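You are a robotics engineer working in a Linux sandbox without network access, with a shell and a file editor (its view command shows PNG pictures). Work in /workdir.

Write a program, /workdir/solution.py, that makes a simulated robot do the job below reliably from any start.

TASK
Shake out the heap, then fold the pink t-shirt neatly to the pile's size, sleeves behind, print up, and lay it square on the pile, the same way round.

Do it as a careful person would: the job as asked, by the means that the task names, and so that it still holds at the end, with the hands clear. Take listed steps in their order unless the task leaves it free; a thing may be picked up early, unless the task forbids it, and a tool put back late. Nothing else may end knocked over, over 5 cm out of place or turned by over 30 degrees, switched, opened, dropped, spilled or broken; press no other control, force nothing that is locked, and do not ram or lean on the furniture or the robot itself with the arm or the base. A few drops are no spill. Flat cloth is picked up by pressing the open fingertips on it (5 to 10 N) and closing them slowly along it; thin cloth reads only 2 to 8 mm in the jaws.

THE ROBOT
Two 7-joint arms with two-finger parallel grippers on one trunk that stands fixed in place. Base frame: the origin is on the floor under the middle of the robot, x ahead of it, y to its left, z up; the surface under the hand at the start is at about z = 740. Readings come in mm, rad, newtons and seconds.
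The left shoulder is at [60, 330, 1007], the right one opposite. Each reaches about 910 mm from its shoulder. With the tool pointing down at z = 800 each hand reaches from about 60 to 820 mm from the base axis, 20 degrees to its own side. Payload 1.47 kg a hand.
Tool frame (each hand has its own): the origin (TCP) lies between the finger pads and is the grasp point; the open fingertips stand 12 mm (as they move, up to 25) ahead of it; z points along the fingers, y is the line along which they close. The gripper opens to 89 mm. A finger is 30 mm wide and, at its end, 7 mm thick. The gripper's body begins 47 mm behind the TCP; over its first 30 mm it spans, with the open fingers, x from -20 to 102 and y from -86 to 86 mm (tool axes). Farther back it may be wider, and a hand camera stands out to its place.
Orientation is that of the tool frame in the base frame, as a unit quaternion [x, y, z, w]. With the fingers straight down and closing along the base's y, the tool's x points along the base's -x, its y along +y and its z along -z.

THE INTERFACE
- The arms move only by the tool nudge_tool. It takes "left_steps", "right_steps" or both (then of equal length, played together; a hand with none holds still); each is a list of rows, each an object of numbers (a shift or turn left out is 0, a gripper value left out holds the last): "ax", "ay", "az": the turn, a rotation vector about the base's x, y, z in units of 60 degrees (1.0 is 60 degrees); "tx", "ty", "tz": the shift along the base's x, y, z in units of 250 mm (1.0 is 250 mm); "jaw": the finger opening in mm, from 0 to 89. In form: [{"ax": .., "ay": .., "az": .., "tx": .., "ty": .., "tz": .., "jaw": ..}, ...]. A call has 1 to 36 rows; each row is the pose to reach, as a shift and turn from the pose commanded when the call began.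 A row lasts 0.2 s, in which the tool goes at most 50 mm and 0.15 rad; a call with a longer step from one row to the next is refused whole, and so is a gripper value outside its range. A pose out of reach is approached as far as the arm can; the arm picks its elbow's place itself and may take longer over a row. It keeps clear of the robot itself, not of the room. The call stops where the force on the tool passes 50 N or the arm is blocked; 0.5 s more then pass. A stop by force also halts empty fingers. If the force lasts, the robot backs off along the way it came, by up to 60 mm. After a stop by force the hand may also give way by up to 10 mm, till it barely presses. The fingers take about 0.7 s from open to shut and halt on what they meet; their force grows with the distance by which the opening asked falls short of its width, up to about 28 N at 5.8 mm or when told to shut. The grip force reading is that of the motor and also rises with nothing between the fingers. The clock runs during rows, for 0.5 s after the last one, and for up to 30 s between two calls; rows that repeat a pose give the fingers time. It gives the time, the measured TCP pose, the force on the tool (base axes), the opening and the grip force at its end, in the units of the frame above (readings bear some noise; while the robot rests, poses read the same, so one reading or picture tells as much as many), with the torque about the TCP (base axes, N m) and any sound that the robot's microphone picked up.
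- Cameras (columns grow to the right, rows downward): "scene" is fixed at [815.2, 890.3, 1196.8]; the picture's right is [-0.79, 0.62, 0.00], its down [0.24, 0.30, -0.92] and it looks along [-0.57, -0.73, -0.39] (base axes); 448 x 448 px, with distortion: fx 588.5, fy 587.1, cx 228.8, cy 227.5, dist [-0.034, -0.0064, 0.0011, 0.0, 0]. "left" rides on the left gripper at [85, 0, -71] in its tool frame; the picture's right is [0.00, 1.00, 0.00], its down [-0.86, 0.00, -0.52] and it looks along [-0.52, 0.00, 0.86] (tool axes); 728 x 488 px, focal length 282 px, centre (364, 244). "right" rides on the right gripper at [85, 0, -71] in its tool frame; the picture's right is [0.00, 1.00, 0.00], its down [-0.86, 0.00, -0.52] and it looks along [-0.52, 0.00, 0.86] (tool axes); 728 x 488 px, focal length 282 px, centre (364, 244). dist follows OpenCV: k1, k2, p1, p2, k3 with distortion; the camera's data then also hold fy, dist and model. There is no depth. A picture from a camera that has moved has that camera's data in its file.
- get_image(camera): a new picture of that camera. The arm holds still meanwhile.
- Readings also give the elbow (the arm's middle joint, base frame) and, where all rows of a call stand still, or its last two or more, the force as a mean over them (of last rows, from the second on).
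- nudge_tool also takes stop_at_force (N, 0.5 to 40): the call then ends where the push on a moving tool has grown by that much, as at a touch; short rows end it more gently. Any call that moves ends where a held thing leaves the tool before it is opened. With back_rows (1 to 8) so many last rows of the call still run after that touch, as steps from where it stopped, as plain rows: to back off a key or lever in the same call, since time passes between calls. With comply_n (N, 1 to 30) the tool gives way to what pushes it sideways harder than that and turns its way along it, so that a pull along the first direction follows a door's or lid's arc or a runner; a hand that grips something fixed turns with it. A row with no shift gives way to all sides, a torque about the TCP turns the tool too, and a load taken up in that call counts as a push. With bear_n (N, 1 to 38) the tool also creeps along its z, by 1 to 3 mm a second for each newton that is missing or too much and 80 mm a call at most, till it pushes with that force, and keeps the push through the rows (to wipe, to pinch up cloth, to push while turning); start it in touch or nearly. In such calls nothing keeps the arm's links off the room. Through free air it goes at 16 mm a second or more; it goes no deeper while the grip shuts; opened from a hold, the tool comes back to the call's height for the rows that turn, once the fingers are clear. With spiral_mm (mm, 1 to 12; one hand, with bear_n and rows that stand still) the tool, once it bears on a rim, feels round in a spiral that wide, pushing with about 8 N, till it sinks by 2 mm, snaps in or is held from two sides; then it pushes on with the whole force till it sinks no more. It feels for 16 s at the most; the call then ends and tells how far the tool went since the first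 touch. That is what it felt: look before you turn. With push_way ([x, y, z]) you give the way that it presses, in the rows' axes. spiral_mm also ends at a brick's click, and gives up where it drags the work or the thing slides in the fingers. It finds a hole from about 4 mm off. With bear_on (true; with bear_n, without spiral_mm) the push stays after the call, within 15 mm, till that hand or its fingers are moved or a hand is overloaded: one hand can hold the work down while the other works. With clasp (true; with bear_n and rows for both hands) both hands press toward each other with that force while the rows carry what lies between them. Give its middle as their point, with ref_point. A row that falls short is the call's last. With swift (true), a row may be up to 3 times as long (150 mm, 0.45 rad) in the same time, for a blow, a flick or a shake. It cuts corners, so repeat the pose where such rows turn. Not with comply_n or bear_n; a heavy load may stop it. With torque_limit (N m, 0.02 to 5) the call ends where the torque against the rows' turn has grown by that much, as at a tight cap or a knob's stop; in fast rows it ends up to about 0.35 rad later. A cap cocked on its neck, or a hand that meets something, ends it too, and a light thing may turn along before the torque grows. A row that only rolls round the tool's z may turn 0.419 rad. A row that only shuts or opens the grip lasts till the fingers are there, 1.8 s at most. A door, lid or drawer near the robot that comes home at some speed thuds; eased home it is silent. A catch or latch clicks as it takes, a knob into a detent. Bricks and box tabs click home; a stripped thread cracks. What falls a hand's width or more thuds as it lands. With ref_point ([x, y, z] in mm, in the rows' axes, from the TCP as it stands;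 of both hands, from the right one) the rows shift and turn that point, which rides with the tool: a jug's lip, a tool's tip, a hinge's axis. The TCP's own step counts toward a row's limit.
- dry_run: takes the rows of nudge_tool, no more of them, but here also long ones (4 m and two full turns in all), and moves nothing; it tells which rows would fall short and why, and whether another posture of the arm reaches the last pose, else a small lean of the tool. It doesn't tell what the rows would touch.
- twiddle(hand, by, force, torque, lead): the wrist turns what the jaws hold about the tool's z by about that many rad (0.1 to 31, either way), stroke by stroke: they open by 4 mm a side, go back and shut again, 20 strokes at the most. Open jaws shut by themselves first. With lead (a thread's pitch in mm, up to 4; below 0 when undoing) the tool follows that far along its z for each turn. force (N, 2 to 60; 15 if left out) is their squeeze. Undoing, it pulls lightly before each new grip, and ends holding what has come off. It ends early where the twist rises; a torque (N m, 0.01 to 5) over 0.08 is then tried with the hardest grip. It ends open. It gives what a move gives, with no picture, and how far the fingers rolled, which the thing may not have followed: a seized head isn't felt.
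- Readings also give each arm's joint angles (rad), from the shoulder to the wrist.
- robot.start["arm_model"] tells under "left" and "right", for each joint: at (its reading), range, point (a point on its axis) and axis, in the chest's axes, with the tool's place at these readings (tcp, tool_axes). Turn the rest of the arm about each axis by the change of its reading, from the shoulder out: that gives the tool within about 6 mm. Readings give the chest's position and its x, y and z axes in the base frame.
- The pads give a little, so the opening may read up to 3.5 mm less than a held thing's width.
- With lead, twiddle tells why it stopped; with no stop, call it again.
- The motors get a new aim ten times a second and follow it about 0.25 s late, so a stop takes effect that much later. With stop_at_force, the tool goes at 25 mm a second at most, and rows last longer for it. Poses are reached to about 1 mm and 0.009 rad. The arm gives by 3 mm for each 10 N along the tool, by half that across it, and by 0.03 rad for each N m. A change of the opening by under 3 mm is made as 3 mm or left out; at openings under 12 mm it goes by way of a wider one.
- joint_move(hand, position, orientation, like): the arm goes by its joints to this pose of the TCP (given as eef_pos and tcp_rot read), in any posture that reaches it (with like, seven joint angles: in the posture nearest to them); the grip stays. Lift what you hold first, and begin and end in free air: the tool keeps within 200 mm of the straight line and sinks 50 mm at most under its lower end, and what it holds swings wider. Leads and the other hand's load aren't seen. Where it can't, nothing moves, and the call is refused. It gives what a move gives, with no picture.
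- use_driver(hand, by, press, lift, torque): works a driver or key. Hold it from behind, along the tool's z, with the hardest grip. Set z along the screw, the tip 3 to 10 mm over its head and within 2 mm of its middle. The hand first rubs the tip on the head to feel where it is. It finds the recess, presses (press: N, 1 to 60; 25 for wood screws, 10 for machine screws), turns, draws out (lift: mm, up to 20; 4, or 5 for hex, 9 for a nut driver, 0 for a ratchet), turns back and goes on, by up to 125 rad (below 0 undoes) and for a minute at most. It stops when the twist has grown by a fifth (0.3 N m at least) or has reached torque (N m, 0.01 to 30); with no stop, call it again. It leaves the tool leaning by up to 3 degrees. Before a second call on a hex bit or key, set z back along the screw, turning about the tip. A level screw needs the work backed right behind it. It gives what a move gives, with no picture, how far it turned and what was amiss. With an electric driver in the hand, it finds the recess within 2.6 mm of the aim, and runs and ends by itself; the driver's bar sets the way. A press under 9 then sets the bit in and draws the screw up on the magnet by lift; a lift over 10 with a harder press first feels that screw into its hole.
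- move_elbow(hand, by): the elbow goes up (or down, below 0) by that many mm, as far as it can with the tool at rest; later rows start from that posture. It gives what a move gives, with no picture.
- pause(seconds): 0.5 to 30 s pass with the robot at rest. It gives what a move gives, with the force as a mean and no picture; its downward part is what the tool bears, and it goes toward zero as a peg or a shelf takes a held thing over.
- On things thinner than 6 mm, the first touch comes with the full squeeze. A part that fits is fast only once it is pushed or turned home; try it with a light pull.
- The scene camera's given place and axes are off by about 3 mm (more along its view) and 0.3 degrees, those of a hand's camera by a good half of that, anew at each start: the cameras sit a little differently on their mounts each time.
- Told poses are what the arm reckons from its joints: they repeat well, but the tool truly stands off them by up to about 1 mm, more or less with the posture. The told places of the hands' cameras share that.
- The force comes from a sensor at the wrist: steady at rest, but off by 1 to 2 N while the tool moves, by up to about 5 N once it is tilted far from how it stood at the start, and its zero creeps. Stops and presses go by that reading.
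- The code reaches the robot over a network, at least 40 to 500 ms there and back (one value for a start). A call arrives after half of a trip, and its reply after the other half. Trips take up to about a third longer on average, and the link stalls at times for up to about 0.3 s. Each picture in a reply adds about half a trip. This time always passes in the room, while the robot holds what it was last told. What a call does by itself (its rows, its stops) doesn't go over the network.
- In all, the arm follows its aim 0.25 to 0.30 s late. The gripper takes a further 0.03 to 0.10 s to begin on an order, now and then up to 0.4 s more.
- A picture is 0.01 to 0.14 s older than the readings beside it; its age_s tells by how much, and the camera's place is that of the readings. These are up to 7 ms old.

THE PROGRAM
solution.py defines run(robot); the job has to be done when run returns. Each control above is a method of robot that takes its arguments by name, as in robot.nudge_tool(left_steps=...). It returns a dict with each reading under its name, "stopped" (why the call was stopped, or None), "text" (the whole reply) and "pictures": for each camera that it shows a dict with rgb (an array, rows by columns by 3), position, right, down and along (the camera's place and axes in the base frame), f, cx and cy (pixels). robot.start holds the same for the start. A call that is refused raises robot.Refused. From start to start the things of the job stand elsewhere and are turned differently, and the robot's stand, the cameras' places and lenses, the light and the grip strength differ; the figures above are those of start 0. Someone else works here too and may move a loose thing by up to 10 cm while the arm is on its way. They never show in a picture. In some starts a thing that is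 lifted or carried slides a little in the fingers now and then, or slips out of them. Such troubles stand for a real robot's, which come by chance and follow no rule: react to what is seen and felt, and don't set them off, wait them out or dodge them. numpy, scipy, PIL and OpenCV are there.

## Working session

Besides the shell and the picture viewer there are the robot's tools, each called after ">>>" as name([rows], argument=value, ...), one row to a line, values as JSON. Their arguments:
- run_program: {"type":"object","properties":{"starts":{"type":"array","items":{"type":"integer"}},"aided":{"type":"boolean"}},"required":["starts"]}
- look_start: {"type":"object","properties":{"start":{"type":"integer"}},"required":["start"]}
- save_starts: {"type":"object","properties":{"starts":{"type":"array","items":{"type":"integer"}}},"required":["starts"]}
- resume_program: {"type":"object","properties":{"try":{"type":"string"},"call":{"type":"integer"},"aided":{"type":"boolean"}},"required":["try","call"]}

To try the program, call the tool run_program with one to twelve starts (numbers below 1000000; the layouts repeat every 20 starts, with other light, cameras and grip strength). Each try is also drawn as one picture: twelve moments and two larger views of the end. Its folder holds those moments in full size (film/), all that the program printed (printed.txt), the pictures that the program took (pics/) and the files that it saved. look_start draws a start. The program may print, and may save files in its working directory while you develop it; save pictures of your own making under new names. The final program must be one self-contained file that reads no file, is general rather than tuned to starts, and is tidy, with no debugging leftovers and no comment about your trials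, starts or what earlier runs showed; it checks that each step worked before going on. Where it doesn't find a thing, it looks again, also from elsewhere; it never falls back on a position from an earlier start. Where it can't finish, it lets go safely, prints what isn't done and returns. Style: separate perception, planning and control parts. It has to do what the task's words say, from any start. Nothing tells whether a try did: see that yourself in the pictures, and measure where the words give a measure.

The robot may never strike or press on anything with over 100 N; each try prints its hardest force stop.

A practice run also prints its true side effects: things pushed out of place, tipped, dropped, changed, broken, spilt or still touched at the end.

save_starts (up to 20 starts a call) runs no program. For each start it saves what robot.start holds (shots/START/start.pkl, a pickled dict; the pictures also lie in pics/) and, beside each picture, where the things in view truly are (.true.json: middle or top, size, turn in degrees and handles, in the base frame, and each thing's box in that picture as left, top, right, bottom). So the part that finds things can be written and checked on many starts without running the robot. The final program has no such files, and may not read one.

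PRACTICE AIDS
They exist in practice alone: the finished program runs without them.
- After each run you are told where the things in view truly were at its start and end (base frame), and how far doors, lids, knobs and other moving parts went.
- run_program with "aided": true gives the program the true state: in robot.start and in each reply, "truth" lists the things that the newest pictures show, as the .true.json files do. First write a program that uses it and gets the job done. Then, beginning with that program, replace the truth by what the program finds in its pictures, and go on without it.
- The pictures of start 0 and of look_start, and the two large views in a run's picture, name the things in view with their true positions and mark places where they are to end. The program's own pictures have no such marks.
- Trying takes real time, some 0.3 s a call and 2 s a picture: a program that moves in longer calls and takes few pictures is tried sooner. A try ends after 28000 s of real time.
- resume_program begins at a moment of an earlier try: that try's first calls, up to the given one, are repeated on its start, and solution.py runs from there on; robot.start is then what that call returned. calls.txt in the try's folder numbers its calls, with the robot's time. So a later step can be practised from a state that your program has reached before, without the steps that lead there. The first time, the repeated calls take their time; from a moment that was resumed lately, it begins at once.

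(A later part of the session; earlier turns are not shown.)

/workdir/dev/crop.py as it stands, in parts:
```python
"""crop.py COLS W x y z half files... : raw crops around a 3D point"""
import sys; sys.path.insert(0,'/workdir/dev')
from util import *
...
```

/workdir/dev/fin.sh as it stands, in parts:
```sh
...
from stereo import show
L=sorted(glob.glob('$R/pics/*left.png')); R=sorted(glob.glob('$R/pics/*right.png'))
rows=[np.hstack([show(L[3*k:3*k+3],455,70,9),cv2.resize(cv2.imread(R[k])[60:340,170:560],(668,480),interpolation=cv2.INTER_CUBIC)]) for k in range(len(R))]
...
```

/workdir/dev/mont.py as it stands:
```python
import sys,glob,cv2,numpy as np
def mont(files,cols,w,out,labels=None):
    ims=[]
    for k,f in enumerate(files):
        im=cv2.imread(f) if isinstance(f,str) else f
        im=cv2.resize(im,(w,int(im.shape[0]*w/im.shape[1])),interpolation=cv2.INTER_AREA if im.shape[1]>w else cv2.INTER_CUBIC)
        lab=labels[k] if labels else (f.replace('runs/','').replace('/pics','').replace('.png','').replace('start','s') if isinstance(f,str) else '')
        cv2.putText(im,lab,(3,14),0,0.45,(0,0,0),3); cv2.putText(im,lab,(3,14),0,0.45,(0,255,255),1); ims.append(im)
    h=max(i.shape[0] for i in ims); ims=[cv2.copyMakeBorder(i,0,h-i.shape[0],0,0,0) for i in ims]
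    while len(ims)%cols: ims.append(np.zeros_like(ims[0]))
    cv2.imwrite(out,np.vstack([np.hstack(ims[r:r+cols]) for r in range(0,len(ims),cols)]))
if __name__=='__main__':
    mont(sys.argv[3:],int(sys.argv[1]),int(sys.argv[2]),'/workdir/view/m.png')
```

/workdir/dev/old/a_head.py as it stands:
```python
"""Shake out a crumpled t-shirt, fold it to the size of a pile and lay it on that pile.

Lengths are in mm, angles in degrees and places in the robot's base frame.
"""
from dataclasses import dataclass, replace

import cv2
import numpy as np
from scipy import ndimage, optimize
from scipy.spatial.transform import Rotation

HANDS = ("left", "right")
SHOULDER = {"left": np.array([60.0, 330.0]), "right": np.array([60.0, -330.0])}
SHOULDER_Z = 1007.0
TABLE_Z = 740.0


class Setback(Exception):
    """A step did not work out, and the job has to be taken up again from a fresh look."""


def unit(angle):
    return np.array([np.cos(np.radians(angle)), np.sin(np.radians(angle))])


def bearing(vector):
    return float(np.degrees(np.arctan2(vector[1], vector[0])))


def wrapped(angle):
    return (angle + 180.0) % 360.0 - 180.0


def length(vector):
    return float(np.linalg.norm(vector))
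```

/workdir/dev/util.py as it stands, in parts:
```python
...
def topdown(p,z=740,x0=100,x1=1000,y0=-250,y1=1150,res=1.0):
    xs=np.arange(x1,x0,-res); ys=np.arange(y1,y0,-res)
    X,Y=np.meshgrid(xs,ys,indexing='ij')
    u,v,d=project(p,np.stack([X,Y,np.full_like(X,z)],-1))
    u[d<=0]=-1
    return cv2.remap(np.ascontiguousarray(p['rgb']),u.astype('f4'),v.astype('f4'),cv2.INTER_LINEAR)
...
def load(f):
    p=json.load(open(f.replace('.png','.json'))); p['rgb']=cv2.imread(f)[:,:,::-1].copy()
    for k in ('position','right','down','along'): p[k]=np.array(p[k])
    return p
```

View /workdir/view/m.png

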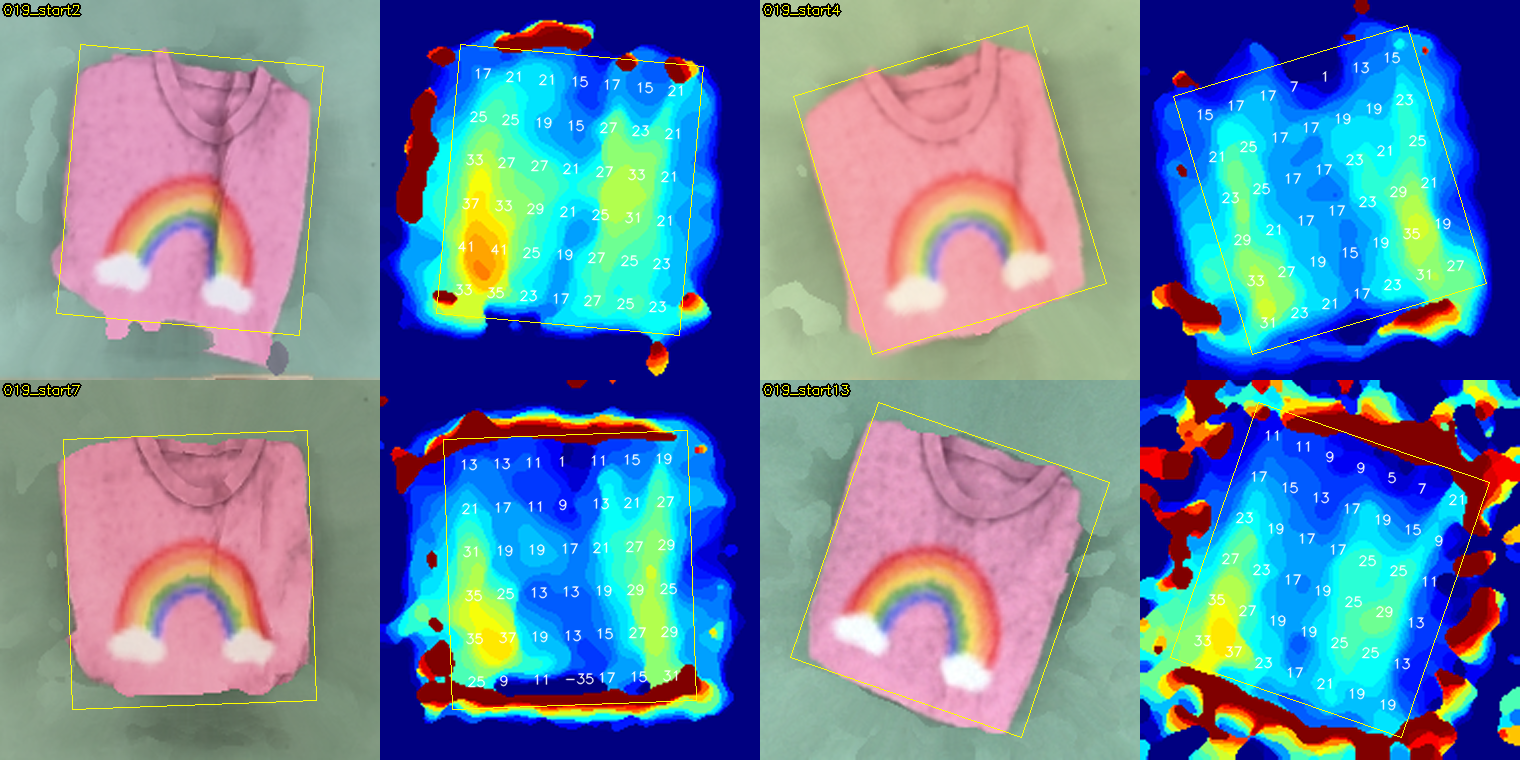

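```bash
cd /workdir; f(){ sed 's/q\[[^]]*\]//g; s/spread.shake_out.//; s/ r=[0-9]*//; s/; the commanded.*//' | cut -c1-190; }; for s in 18 6 0; do echo == $s; grep -B3 -E "^Starting afresh: the cloth" runs/019_start$s/log.txt | grep -v -E "^Starting|^--" | f; done; echo; grep -A7 "^STEP turn" runs/019_start0/log.txt | sed -n 10,26p | f; echo; sed -n '/^#122 /,/^#127 /p' runs/019_start18/log.txt | f; echo; grep -h pull_taut runs/019_start{2,4,7,13,9,3}/log.txt | f | cut -c1-90 | head -24
```

```text
== 18
#20 t=61.7 pull_taut | L5 [544,703,1251] F[-0.2,0.2,-0.5] j5.7  STOP stopped in row 4 (right hand): the held thing left the tool
#21 t=64.4 pull_taut | L2 [562,752,1250] F[0.1,0.2,-0.4] j5.2 
#22 t=66.0 carry | L1 [557,740,1250] F[-0.3,0.4,-0.1] j5.2  | R1 [392,277,1247] F[-2.0,-2.3,0.3] j0.0 
#46 t=139.4 pull_taut | L2 [561,750,1251] F[-0.3,0.6,0.1] j2.9  STOP stopped in row 2 (right hand): the held thing left the tool
#47 t=140.2 pull_taut | L1 [562,752,1251] F[-0.3,0.4,-0.2] j2.9 
#48 t=142.0 carry | L1 [557,740,1251] F[-0.3,0.4,-0.3] j2.9  | R1 [393,276,1249] F[-1.8,-2.5,-0.2] j0.0 
#96 t=282.6 pull_taut | L1 [562,753,1251] F[-0.3,0.6,0.3] j0.0  STOP stopped in row 1 (left hand): the held thing left the tool
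#97 t=284.2 pull_taut | L1 [561,751,1252] F[-0.2,0.6,0.2] j0.0 
#98 t=285.8 carry | L1 [557,740,1252] F[-0.1,0.5,0.2] j0.0  | R1 [394,278,1248] F[-1.4,-2.8,-0.5] j3.6 
== 6
#20 t=63.9 pull_taut | L4 [531,665,1252] F[0.4,0.0,-0.9] j2.2 
#21 t=68.3 pull_taut | L3 [562,751,1251] F[0.2,0.0,-0.3] j2.2 
#22 t=69.3 carry | L1 [557,739,1251] F[0.1,-0.5,-0.3] j2.2  | R1 [392,278,1247] F[-0.2,0.3,-0.1] j0.0 
#45 t=136.0 pull_taut | L5 [519,631,1253] F[0.5,-0.3,0.0] j3.7  STOP stopped in row 2 (right hand): the held thing left the tool
#46 t=141.8 pull_taut | L3 [561,751,1251] F[0.4,-0.4,-0.1] j3.7 
#47 t=143.4 carry | L1 [557,740,1251] F[0.2,0.0,-0.2] j3.7  | R1 [392,276,1248] F[-0.4,0.1,0.3] j0.0 
== 0
#46 t=134.0 pull_taut | L5 [496,564,1252] F[0.1,-0.1,-0.1] j4.9 
#47 t=142.6 pull_taut | L5 [561,751,1252] F[0.0,-0.1,0.2] j4.6 
#48 t=143.4 carry | L1 [558,739,1251] F[0.0,-0.2,0.2] j4.6  | R1 [393,277,1248] F[-1.1,-0.1,1.6] j0.0 

STEP turn t=268 fit=0.70 hem=0.90 [[581.0, 329.0], [663.0, 568.0]] 
#92 t=273.6 turn/shake_out/pinch | L16 [663,568,784] F[-0.2,-0.1,0.2] j40.3  | R16 [576,314,784] F[-1.1,-0.6,1.9] j39.9 
#93 t=275.3 turn/shake_out/pinch | R1 [576,314,770] F[-0.9,-0.7,3.0] j39.9 
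#94 t=277.1 turn/shake_out/pinch | L1 [664,568,768] F[-0.5,-0.2,1.6] j40.3 
#95 t=284.0 turn/shake_out/pinch | L4 [664,569,768] F[-0.7,-0.4,2.9] j4.2  | R4 [576,314,770] F[-1.8,0.1,4.2] j0.0 
#96 t=285.3 let_go/set_jaws | L1 [664,568,767] F[0.6,-0.2,2.5] j39.9  | R1 [576,314,770] F[-0.6,-0.6,4.2] j39.9 
#97 t=289.4 look | L17 [500,478,1239] F[0.3,0.0,-0.9] j88.9  | R17 [414,50,1114] F[-0.2,0.8,0.7] j88.9 
#98 t=289.4 look PIC17 left {'own_corners': [[659.0, 584.0, 744.0], [598.0, 324.0, 742.0], [341.0, 294.0, 750.0], [495.0, 721.0, 752.0]], 'neck': [485.0, 481.0, 746.0], 'lies_open': 0.66, 't
--
STEP turn t=289 fit=0.68 hem=0.89 [[595.0, 327.0], [661.0, 569.0]] 
#100 t=294.7 turn/shake_out/pinch | L17 [659,568,781] F[-0.2,-0.2,-0.3] j39.5  | R17 [590,311,786] F[-1.1,-0.8,1.6] j39.5 
#101 t=296.5 turn/shake_out/pinch | R1 [591,312,769] F[-1.1,-0.6,2.7] j39.5 
#102 t=298.2 turn/shake_out/pinch | L1 [660,568,769] F[0.3,-0.1,2.1] j39.5 
#103 t=309.5 turn/shake_out/pinch | L4 [660,568,769] F[-0.4,0.3,3.5] j2.7  | R4 [590,311,769] F[-1.9,-0.2,4.6] j1.1 
#104 t=310.8 let_go/set_jaws | L1 [660,568,768] F[0.4,-0.2,2.3] j39.9  | R1 [591,310,769] F[-0.5,-1.3,4.5] j39.9 
#105 t=315.1 look | L18 [499,479,1239] F[0.2,-0.2,-0.3] j88.5  | R18 [414,49,1113] F[0.2,1.1,0.8] j88.9 
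#106 t=315.1 look PIC19 left {'own_corners': [[656.0, 585.0, 745.0], [598.0, 328.0, 742.0], [343.0, 293.0, 749.0], [495.0, 721.0, 752.0]], 'neck': [486.0, 481.0, 746.0], 'lies_open': 0.66, '

#122 t=352.1 pull_taut | L3 [539,686,1251] F[-1.6,-2.9,0.1] j6.0 
#123 t=353.1 carry | L1 [534,676,1252] F[-1.4,-0.9,0.1] j6.0  | R1 [394,279,1248] F[-0.9,-0.6,-0.1] j3.6 
#124 t=355.7 shake/carry | L8 [535,674,1254] F[-1.1,-1.5,0.3] j6.0  | R8 [393,279,1249] F[-1.4,-1.2,-0.2] j3.6 
#125 t=361.0 spread/carry | L23 [474,691,780] F[-0.9,-0.9,0.5] j6.0  | R23 [335,303,781] F[1.4,1.1,0.4] j3.1 
#126 t=361.9 let_go/set_jaws | L1 [474,691,780] F[-0.5,0.1,-0.2] j40.0  | R1 [341,311,781] F[-0.5,-0.8,0.1] j40.0  STOP stopped in row 1 (right hand): the force on the tool passed its limit 
Starting afresh: a move was stopped: stopped in row 1 (right hand): the force on the tool passed its limit at 50 N (the readings are from after the stop)
#127 t=366.1 look | L14 [500,479,1240] F[-0.5,0.3,0.1] j88.9  | R14 [414,50,1112] F[0.0,-0.4,-0.2] j88.9  TEXT ['stops so far: 1, the hardest at 50 N']

#20 t=63.3 pull_taut | L4 [536,677,1251] F[-0.8,-2.1,0.0] j2.9 
#33 t=99.1 turn/shake_out/pull_taut | L6 [496,560,1252] F[-0.7,-2.3,0.1] j2.9 
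#46 t=133.3 pull_taut | L5 [496,560,1253] F[-1.3,-3.1,0.1] j3.6 
#20 t=61.0 pull_taut | L5 [523,640,1251] F[-0.1,-0.8,-0.5] j4.4 
#21 t=62.8 pull_taut | L3 [530,660,1252] F[-1.0,-2.6,-0.3] j4.4 
#34 t=96.1 turn/shake_out/pull_taut | L6 [496,563,1253] F[-0.9,-2.7,-0.1] j3.2 
#47 t=132.8 pull_taut | L5 [494,555,1253] F[-0.7,-1.7,-0.2] j3.7 
#20 t=55.4 pull_taut | L3 [542,696,1250] F[-0.6,-2.1,-0.9] j3.0 
#33 t=94.3 pull_taut | L2 [542,695,1251] F[-0.9,-2.0,0.2] j4.1 
#46 t=132.7 turn/shake_out/pull_taut | L6 [494,553,1253] F[-0.7,-2.0,-0.1] j5.2 
#59 t=170.7 pull_taut | L5 [494,560,1253] F[-1.2,-2.0,-0.6] j3.3 
#21 t=64.7 pull_taut | L4 [533,669,1251] F[-0.7,-2.2,-0.3] j4.8 
#34 t=98.9 turn/shake_out/pull_taut | L5 [498,567,1253] F[-0.9,-2.7,-0.1] j3.2 
#47 t=141.6 pull_taut | L5 [495,559,1254] F[-0.7,-2.9,-0.3] j3.5 
#20 t=60.5 pull_taut | L3 [544,700,1251] F[-0.9,-1.8,0.3] j3.5 
#33 t=104.7 turn/shake_out/pull_taut | L6 [495,556,1252] F[-0.8,-1.6,-0.4] j3.5 
#46 t=141.8 pull_taut | L6 [492,548,1253] F[-1.2,-1.8,0.3] j4.1 
#93 t=285.1 pull_taut | L3 [560,746,1250] F[-1.1,-1.2,0.2] j4.9 
#106 t=320.3 pull_taut | L2 [552,723,1248] F[-1.4,-1.5,-0.2] j3.5 
#20 t=62.3 pull_taut | L6 [502,577,1253] F[-0.9,-2.3,0.1] j3.0 
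#43 t=129.1 pull_taut | L3 [547,712,1250] F[-0.5,-2.2,0.1] j3.4 
#56 t=171.4 pull_taut | L2 [553,726,1249] F[-0.3,-1.7,-0.1] j3.0 
#69 t=212.5 turn/shake_out/pull_taut | L6 [497,563,1252] F[-0.6,-1.8,0.4] j3.4 
#82 t=250.3 pull_taut | L5 [496,561,1253] F[-1.4,-3.3,0.3] j3.4 
```

```bash
cd /workdir; cat > dev/steps.py <<'EOF'
"""steps.py COLS W run:first:last ... : the look before each step, with its pinch points"""
import sys,glob,re; sys.path.insert(0,'/workdir/dev')
from util import *
from mont import mont
cols=int(sys.argv[1]); w=int(sys.argv[2]); ims=[]; names=[]
kw=dict(x0=250,x1=780,y0=170,y1=790,res=620/w)
for a in sys.argv[3:]:
    d,*sel=a.split(':'); d='runs/'+d.replace('_','_start'); L=[f for f in sorted(glob.glob(d+'/pics/*left.png')) if not f.endswith('000_left.png')]
    n=-1; S=[]
    for l in open(d+'/log.txt'):
        if re.search(r'PIC\d+ left',l): n+=1
        if l.startswith('STEP'): S.append((n,l))
    idx=range(len(S)) if not sel else [int(i) for i in sel[0].split(',')] if len(sel)==1 else range(int(sel[0]),min(len(S),int(sel[1])+1))
    for k in idx:
        n,l=S[k]; im=topdown(load(L[n]),745,**kw)[:,:,::-1].copy()
        P=eval(re.search(r'hem=\S+ (\[.*?\]\]|\[\])',l).group(1))
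        for p,c in zip(P[::-1],((0,255,255),(255,0,0))): cv2.circle(im,(int((790-p[1])/kw['res']),int((780-p[0])/kw['res'])),5,c,1)
        ims.append(im); names.append(a.split(':')[0][4:]+f'/{k} '+' '.join(l.split()[1:5]).replace('fit=0','').replace('hem=0',''))
mont(ims,cols,w,'/workdir/view/m.png',names)
EOF
python3 dev/steps.py 6 270 019_0:2:11 019_3:4:5 019_16:4:5 019_7:2:3 019_8:2:4 019_8:11:13 019_9:8:9 019_18:0:11
```

```text
(no output)
```

View /workdir/view/m.png

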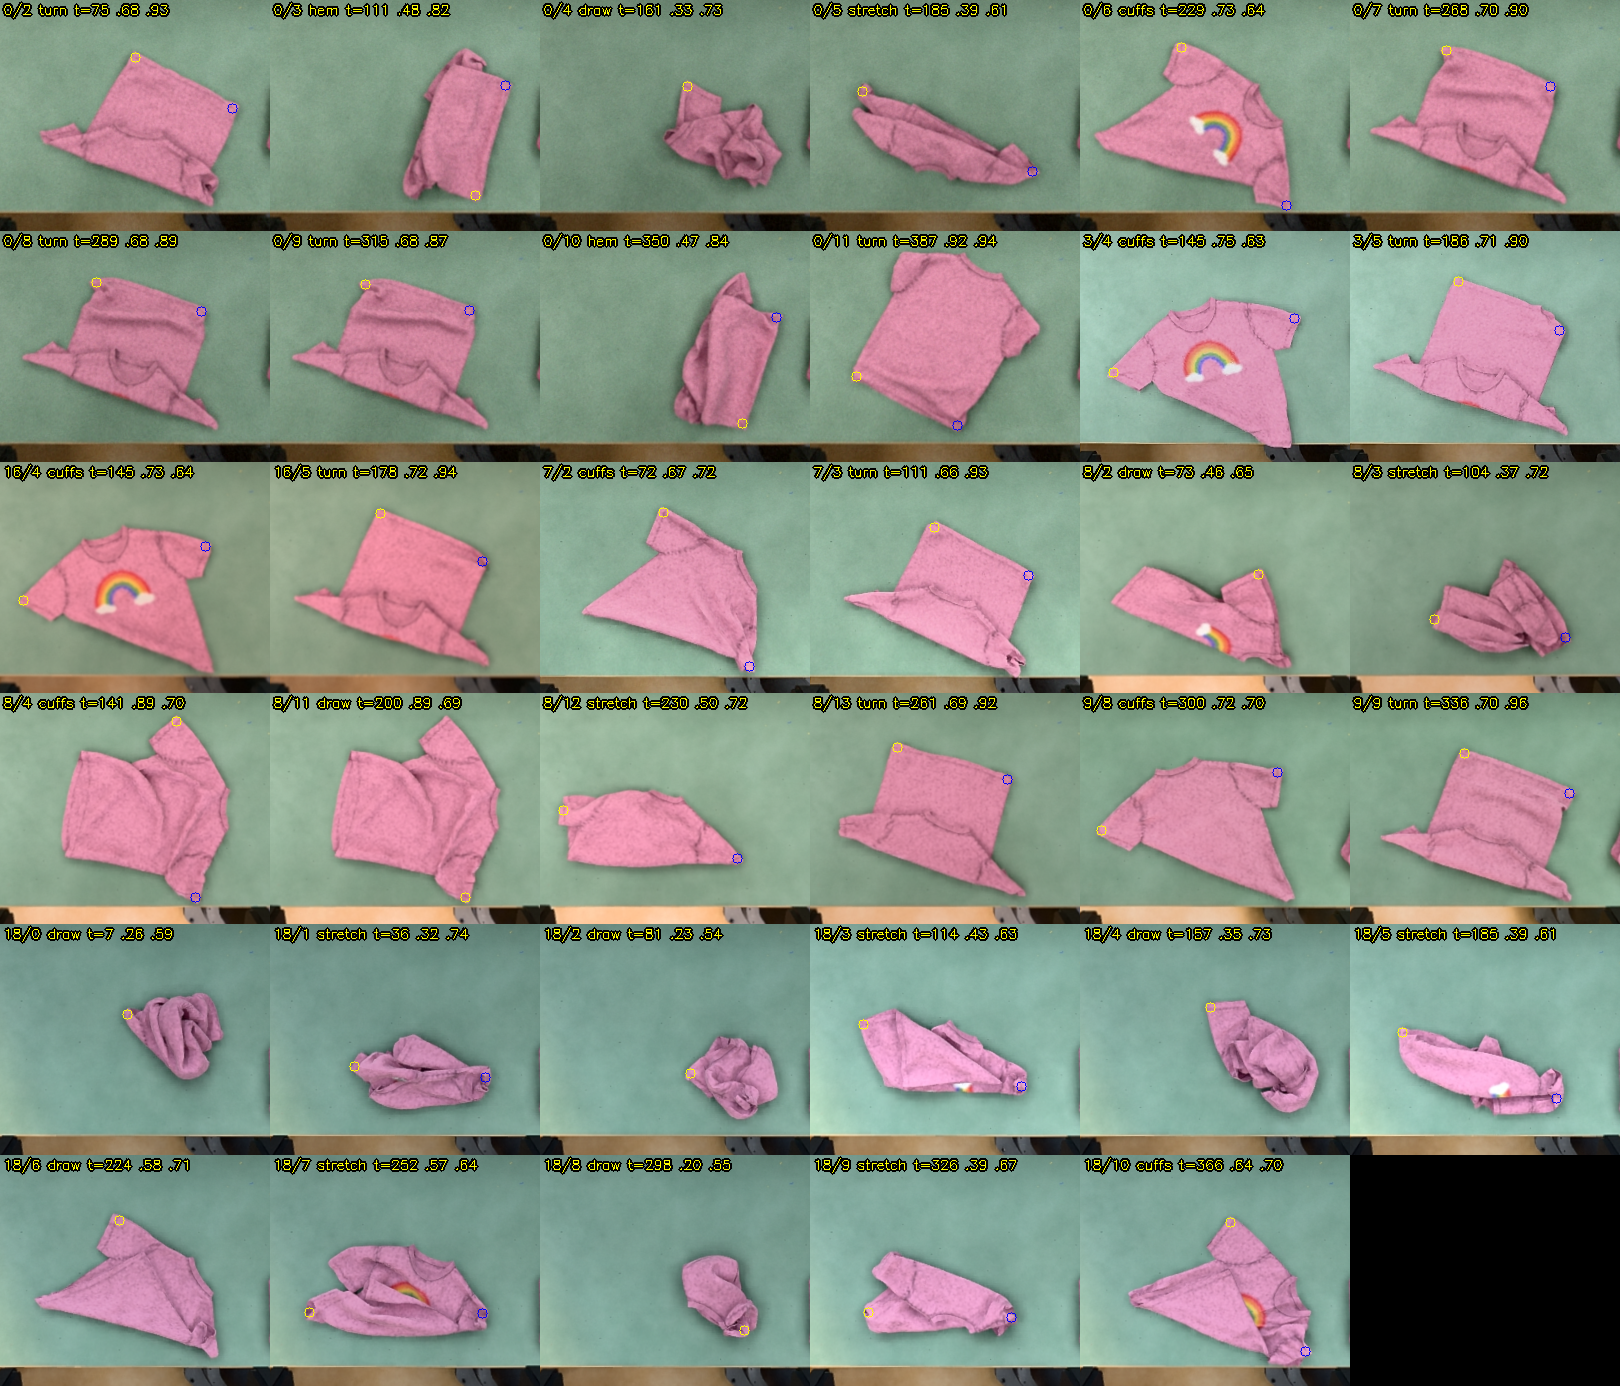

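```bash
cd /workdir/dev; wc -l src/*; cat src/a_head.py src/c_planning.py
```

```text
   68 src/a_head.py
  353 src/b_perception.py
  290 src/c_planning.py
  128 src/d_control.py
  179 src/e_job.py
   37 src/x0.py
    7 src/x1.py
   19 src/x2.py
   63 src/xx.py
   65 src/z_debug.py
 1209 total
"""Shake out a crumpled t-shirt, fold it to the size of a pile and lay it on that pile.

The robot looks before every step and picks the step from what it sees:
draw the heap out, shake it by two tips, by the cuffs and by the hem till it lies flat with the
print up, fold the hem half behind, and fold both sides behind while laying it on the pile.

Lengths are in mm, angles in degrees and places in the robot's base frame.
"""
from dataclasses import dataclass, replace

import cv2
import numpy as np
from scipy import ndimage
from scipy.spatial.transform import Rotation

HANDS = ("left", "right")
SHOULDER = {"left": np.array([60.0, 330.0]), "right": np.array([60.0, -330.0])}
SHOULDER_Z = 1007.0
TABLE_Z = 740.0


class Setback(Exception):
    """A step did not work out, and the job has to be taken up again from a fresh look."""


class Missed(Setback):
    """The fingers shut on nothing, and the shirt lies as it did."""


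class NotFound(Exception):
    """Something that the job needs is not to be seen."""


def unit(angle):
    return np.array([np.cos(np.radians(angle)), np.sin(np.radians(angle))])


def bearing(vector):
    return float(np.degrees(np.arctan2(vector[1], vector[0])))


def wrapped(angle):
    return (angle + 180.0) % 360.0 - 180.0


def length(vector):
    return float(np.linalg.norm(vector))


@dataclass
class Frame:
    """Axes on the table: "along" runs on a bearing, "across" to the left of it."""
    origin: np.ndarray
    way: float

    def to_table(self, points):
        return self.origin + np.asarray(points, float) @ np.array([unit(self.way), unit(self.way + 90)])

    def from_table(self, points):
        return (np.asarray(points, float) - self.origin) @ np.array([unit(self.way), unit(self.way + 90)]).T

    def shifted(self, along, across=0.0):
        return Frame(self.to_table([along, across]), self.way)

    def halfway_to(self, other):
        return Frame((self.origin + other.origin) / 2, (self.way + other.way) / 2)


# ======================================================================================
# Planning
# ======================================================================================

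FINGERTIP = 24.0            # the fingertips' place ahead of the TCP when they are nearly shut
WRIST_TO_TIP = (271.0, 76.0)  # from the wrist's centre: along the tool and across it
EASY_STRETCH = 620.0        # shoulder to wrist; the arm is straight at 649
LEANS = np.arange(0.0, 61.0, 1.0)
OPEN, PINCH_JAW = 89.0, 40.0


def stretches(hand, point, height, toward=None, tilt=(0.0, 0.0)):
    """How far the wrist is from the shoulder when the fingers lean by each of LEANS, on top of a tilt."""
    offset = np.append(np.asarray(point) - SHOULDER[hand], TABLE_Z + height - SHOULDER_Z)
    leans = np.radians(np.outer(LEANS, unit(bearing(offset) if toward is None else toward)) + tilt)
    angles = np.linalg.norm(leans, axis=1, keepdims=True)
    fingers = np.hstack([leans * np.sinc(angles / np.pi), -np.cos(angles)])
    along = fingers @ offset
    return np.hypot(along - WRIST_TO_TIP[0], np.sqrt(offset @ offset - along**2) - WRIST_TO_TIP[1])


def least_lean(hand, point, height, toward=None, tilt=(0.0, 0.0)):
    stretch = stretches(hand, point, height, toward, tilt)
    return float(LEANS[np.argmax(stretch <= max(EASY_STRETCH, stretch.min()))])


def outward(hand, point):
    return bearing(np.asarray(point) - SHOULDER[hand])


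def right_reaches(point):
    return length(point - SHOULDER["right"]) < 855.0


@dataclass
class Pose:
    """Where a hand's fingertips are, and how the hand stands."""
    point: np.ndarray
    height: float           # above the table
    heading: float          # bearing of the camera's side; the fingers close across it
    lean: np.ndarray        # the way the fingers lean, as long as their angle to the vertical
    jaw: float

    def rotation(self):
        lean = Rotation.from_rotvec([self.lean[1], -self.lean[0], 0.0], degrees=True)
        return lean * Rotation.from_euler("xz", [180.0, self.heading], degrees=True)

    def tcp(self):
        return np.append(self.point, TABLE_Z + self.height) - self.rotation().apply([0, 0, FINGERTIP])

    def toward(self, other, share):
        mine, others = vars(self), vars(other)
        return Pose(**{name: mine[name] + (others[name] - mine[name]) * share for name in mine})

    def raised(self, by):
        return replace(self, height=self.height + by)


def reaching(hand, point, height, heading=None, jaw=0.0, tilt=(0.0, 0.0)):
    """A pose that leans away from the shoulder no more than its reach calls for."""
    out = outward(hand, point)
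    lean = unit(out) * least_lean(hand, point, height, tilt=tilt) + tilt
    return Pose(np.asarray(point, float), height, out if heading is None else heading, lean, jaw)


def pinching(hand, point, heading, jaw):
    """A pose on the table with both fingertips level, heading as near as may be to the one asked."""
    out = outward(hand, point)
    turn = wrapped(heading - out)
    if least_lean(hand, point, 60.0) > 0 or abs(turn) > 140:
        turn = (turn + 90) % 180 - 90
    while abs(turn) > 1 and least_lean(hand, point, 60.0, out + turn) > least_lean(hand, point, 60.0) + 6:
        turn -= np.sign(turn)
    lean = least_lean(hand, point, 60.0, out + turn)
    return Pose(np.asarray(point, float), 0.0, out + turn, unit(out + turn) * lean, jaw)


def line_way(right_point, left_point):
    """The bearing from the right hand to the left one, counted without a jump where the arms can go."""
    return 90.0 + wrapped(bearing(left_point - right_point) - 90.0)


def can_span(right_point, left_point):
    return right_reaches(right_point) and -22.0 < line_way(right_point, left_point) < 200.0


class Span:
    """Both hands at two points of the shirt, their fingers closing across the line between them.

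    Its place is a frame with the right hand at the origin and the left one straight across.
    """

    def __init__(self, right_point, left_point, end_way):
        way = line_way(right_point, left_point)
        self.frame = Frame(right_point, way - 90.0)
        self.width = length(left_point - right_point)
        turn = end_way - self.frame.way
        self.pinches = {}
        for hand, point, easy_heading in (("right", right_point, 55.0), ("left", left_point, 30.0)):
            self.pinches[hand] = min(
                (pinching(hand, point, heading, PINCH_JAW) for heading in (way, way + 180.0)),
                key=lambda pose: abs(pose.heading - outward(hand, point)) + abs(pose.heading + turn - easy_heading))

    def at(self, frame, height):
        turn = frame.way - self.frame.way
        return {hand: reaching(hand, frame.to_table([0.0, across]), height, self.pinches[hand].heading + turn)
                for hand, across in (("right", 0.0), ("left", self.width))}

    def lift_to(self, frame, height):
        return [self.at(self.frame, 60.0), self.at(self.frame.halfway_to(frame), 30.0 + height / 2),
                self.at(frame, height)]


@dataclass
class Stroke:
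    """A way of laying down what hangs from both hands: they sink while they come toward the robot."""
    length: float
    height: float
    way: float              # the bearing that suits it best, from its end to its start
    rim: list               # corners of the cloth's side toward the pile, seen from the right hand's end

    def end(self, width, table_edge, pile):
        """The frame in which it ends within both arms' reach and clear of the pile."""
        rim = np.vstack([np.linspace(a, b, 8) for a, b in zip(self.rim, self.rim[1:])])

        def cost(frame):
            crowding = max(0.0, 35.0 - pile.distance_to(frame.to_table(rim)).min())
            stretch = max(stretches(hand, frame.to_table([along, across]), height).min()
                          for hand, across in (("right", 0.0), ("left", width))
                          for along, height in ((0.0, 0.0), (self.length, self.height)))
            return (max(stretch, EASY_STRETCH) + 1.5 * crowding + 0.4 * abs(frame.way - self.way)
                    + 0.03 * abs(frame.origin[1] - 300.0))

        return min((Frame(np.array([table_edge + 35.0, y]), way)
                    for y in np.arange(260.0, 450.0, 10.0) for way in np.arange(-40.0, 1.0, 2.5)), key=cost)

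    def stations(self, span, end):
        top = span.at(end.shifted(self.length), self.height)
        return [top, top, span.at(end, 16.0)]


WIDE_STROKE = Stroke(380.0, 380.0, -20.0, [[0, -20], [100, -20], [150, 50], [350, 50]])
LONG_STROKE = Stroke(430.0, 425.0, -20.0, [[0, -15], [200, -15], [230, -80], [360, -80]])
HALVING_STROKE = Stroke(290.0, 235.0, -2.5, [[0, -15], [40, -80], [190, -80]])
SHAKING_PLACE = Frame(np.array([400.0, 290.0]), -20.0)
SHAKING_HEIGHT = 490.0


def plan_turn(span, table_edge, pile):
    """Lays the hem along the reach of the right arm, so that the hands can change corners."""
    ends = [Frame(np.array([table_edge + 35.0, y]), -105.0) for y in np.arange(320.0, 400.0, 10.0)]
    hem = np.linspace([10.0, 0.0], [10.0, span.width + 10.0], 12)
    end = next((end for end in ends if pile.distance_to(end.to_table(hem)).min() > 45.0), ends[-1])
    start = end.shifted(-120.0)
    return end, [span.at(SHAKING_PLACE.halfway_to(end), 430.0), span.at(start, 330.0), span.at(start, 130.0),
                 span.at(end, 16.0)]


class SideFolds:
    """Folds both sides of a Half behind it while laying it on the pile.

    The hands lift it by the line of its right fold. The hanging left side is laid face down on
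    the pile, and the middle is drawn back over it, which sweeps the right side under as well.
    """
    TILT = 12.0             # the hands lean apart to make room for each other
    JAW = 50.0

    def __init__(self, half, pile):
        self.pile = pile
        self.middle = half.frame.shifted(half.length / 2)
        self.edge = pile.size[1] / 2 + 4.0
        self.fold = -(self.edge - 8.0)
        self.alongs = {"right": 18.0 - half.length / 2, "left": half.length / 2 - 38.0}

    def _at(self, frame, across, height):
        tilt = unit(frame.way) * self.TILT
        points = {hand: frame.to_table([along, across]) for hand, along in self.alongs.items()}
        return {"right": reaching("right", points["right"], height, frame.way + 180.0, tilt=tilt),
                "left": reaching("left", points["left"], height, frame.way, tilt=-tilt)}

    def pinches(self):
        way, poses = self.middle.way, self._at(self.middle, self.fold, 0.0)
        lean = max(self.TILT, min(least_lean("right", poses["right"].point, 60.0, way), 28.0))
        return {"right": replace(poses["right"], lean=unit(way) * lean, jaw=self.JAW),
                "left": replace(poses["left"], jaw=self.JAW)}

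    def lift(self):
        return [self._at(self.middle, self.fold + across, height)
                for across, height in ((0.0, 50.0), (18.0, 180.0), (0.0, self.pile.height + 320.0))]

    def _over_pile(self, *path):
        return [self._at(self.pile.frame, across, self.pile.height + height) for across, height in path]

    def carry(self):
        return self._over_pile((25.0 - self.edge, 315.0))

    def lay_left_side(self):
        turn = (self.edge + 62.0, 120.0)
        return self._over_pile((15.0, 250.0), turn, turn)

    def lay_middle(self):
        return self._over_pile((self.edge + 16.0, 125.0), (self.edge - 44.0, 120.0), (5.0, 100.0),
                               (44.0 - self.edge, 45.0), (24.0 - self.edge, 21.0))


@dataclass
class Step:
    kind: str               # "draw", "stretch", "cuffs", "hem", "turn", "halve" or "place"
    points: tuple = ()      # where to pinch: for the right hand and the left one, or the left alone
    half: Half = None


def inset(shirt, *tips):
    return tuple(shirt.inward(tip, 11.0) for tip in tips)


def longest_chord(shirt):
    outline = shirt.outline[::3]
    pairs = sorted(((a, outline[np.argmax(np.linalg.norm(outline - a, axis=1))]) for a in outline),
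                   key=lambda pair: -length(pair[0] - pair[1]))
    pairs = [pair for pair in pairs[:len(pairs) // 4] if can_span(*pair)]
    return Step("stretch", inset(shirt, *pairs[0])) if pairs else None


def by_the_cuffs(shirt, frame):
    upper = shirt.outline[frame.from_table(shirt.outline)[:, 0] > ARMPIT[0] - 35.0]
    right, left = (shirt.farthest(frame.way + turn, upper) for turn in (-65.0, 65.0))
    pairs = [pair for pair in ((right, left), (left, right)) if can_span(*pair)]
    return Step("cuffs", inset(shirt, *pairs[0])) if pairs else None


def by_the_hem(shirt, hem, print_up):
    """The face that is up stays up if each hand takes the corner on its own side of the hem's frame."""
    right, left = (shirt.tip_near(hem.to_table(HEM * [1, side]), hem.way - 180.0 - 45.0 * side) for side in (-1, 1))
    if abs(length(left - right) - 2 * HEM[1]) > 45.0:
        return None
    good, bad = ((right, left), (left, right)) if print_up else ((left, right), (right, left))
    if can_span(*good):
        return Step("hem", inset(shirt, *good))
    return Step("turn", inset(shirt, *bad)) if can_span(*bad) else None


def across_the_middle(shirt, chest, pile):
    """The fold goes as far below the print as on the pile's shirts, less what its bend adds."""
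    fold = pile.print_frame.from_table(pile.frame.origin)[0] - pile.size[0] / 2 + 5.0
    right, left = shirt.sides(chest, fold - 40.0, fold)
    points = tuple(chest.to_table([[fold, right + 12.0], [fold, left - 12.0]]))
    return Step("halve", points) if abs(chest.way) < 50.0 and can_span(*points) else None


def by_a_tip(shirt, hung_way):
    """The tip that hung lowest, or else the one that sticks out most, is most likely a corner."""
    if hung_way is None:
        tip = shirt.outline[np.argmax(np.linalg.norm(shirt.outline - shirt.centre, axis=1))]
    else:
        tip = shirt.farthest(hung_way)
    return Step("draw", inset(shirt, tip))


def candidate_steps(shirt, pile, done, laid):
    """Steps for the shirt as it lies, the most advanced first; those that cannot be done are None.

    done lists the kinds of the steps so far; laid is the frame in which the last one ended.
    """
    last = done[-1] if done else None
    half = find_half(shirt, pile)
    if half is not None and abs(half.frame.way) < 35.0:
        yield Step("place", half=half)
    frame, fit = match_flat_shape(shirt)
    chest = flat_print_up(shirt, frame, fit)
    if chest is not None:
        yield across_the_middle(shirt, chest, pile)
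    if last == "turn":
        yield by_the_hem(shirt, Frame(laid.to_table([0.0, HEM[1] - 8.0]), laid.way + 180.0), True)
    if "draw" in done[-8:]:
        hem, hem_fit = match_hem(shirt)
        if hem_fit > 0.85 and done[-2:] != ["hem", "hem"]:
            print_up = fit < 0.78 or area_of(shirt.view.warm_print & shirt.mask) > 500.0
            yield by_the_hem(shirt, hem, print_up)
        if fit > 0.62 and done[-2:] != ["cuffs", "cuffs"]:
            yield by_the_cuffs(shirt, frame)
    if last in ("draw", "halve"):
        yield longest_chord(shirt)
    yield by_a_tip(shirt, None if laid is None else laid.way)


def choose_step(shirt, pile, done, laid):
    return next(step for step in candidate_steps(shirt, pile, done, laid) if step is not None)
```

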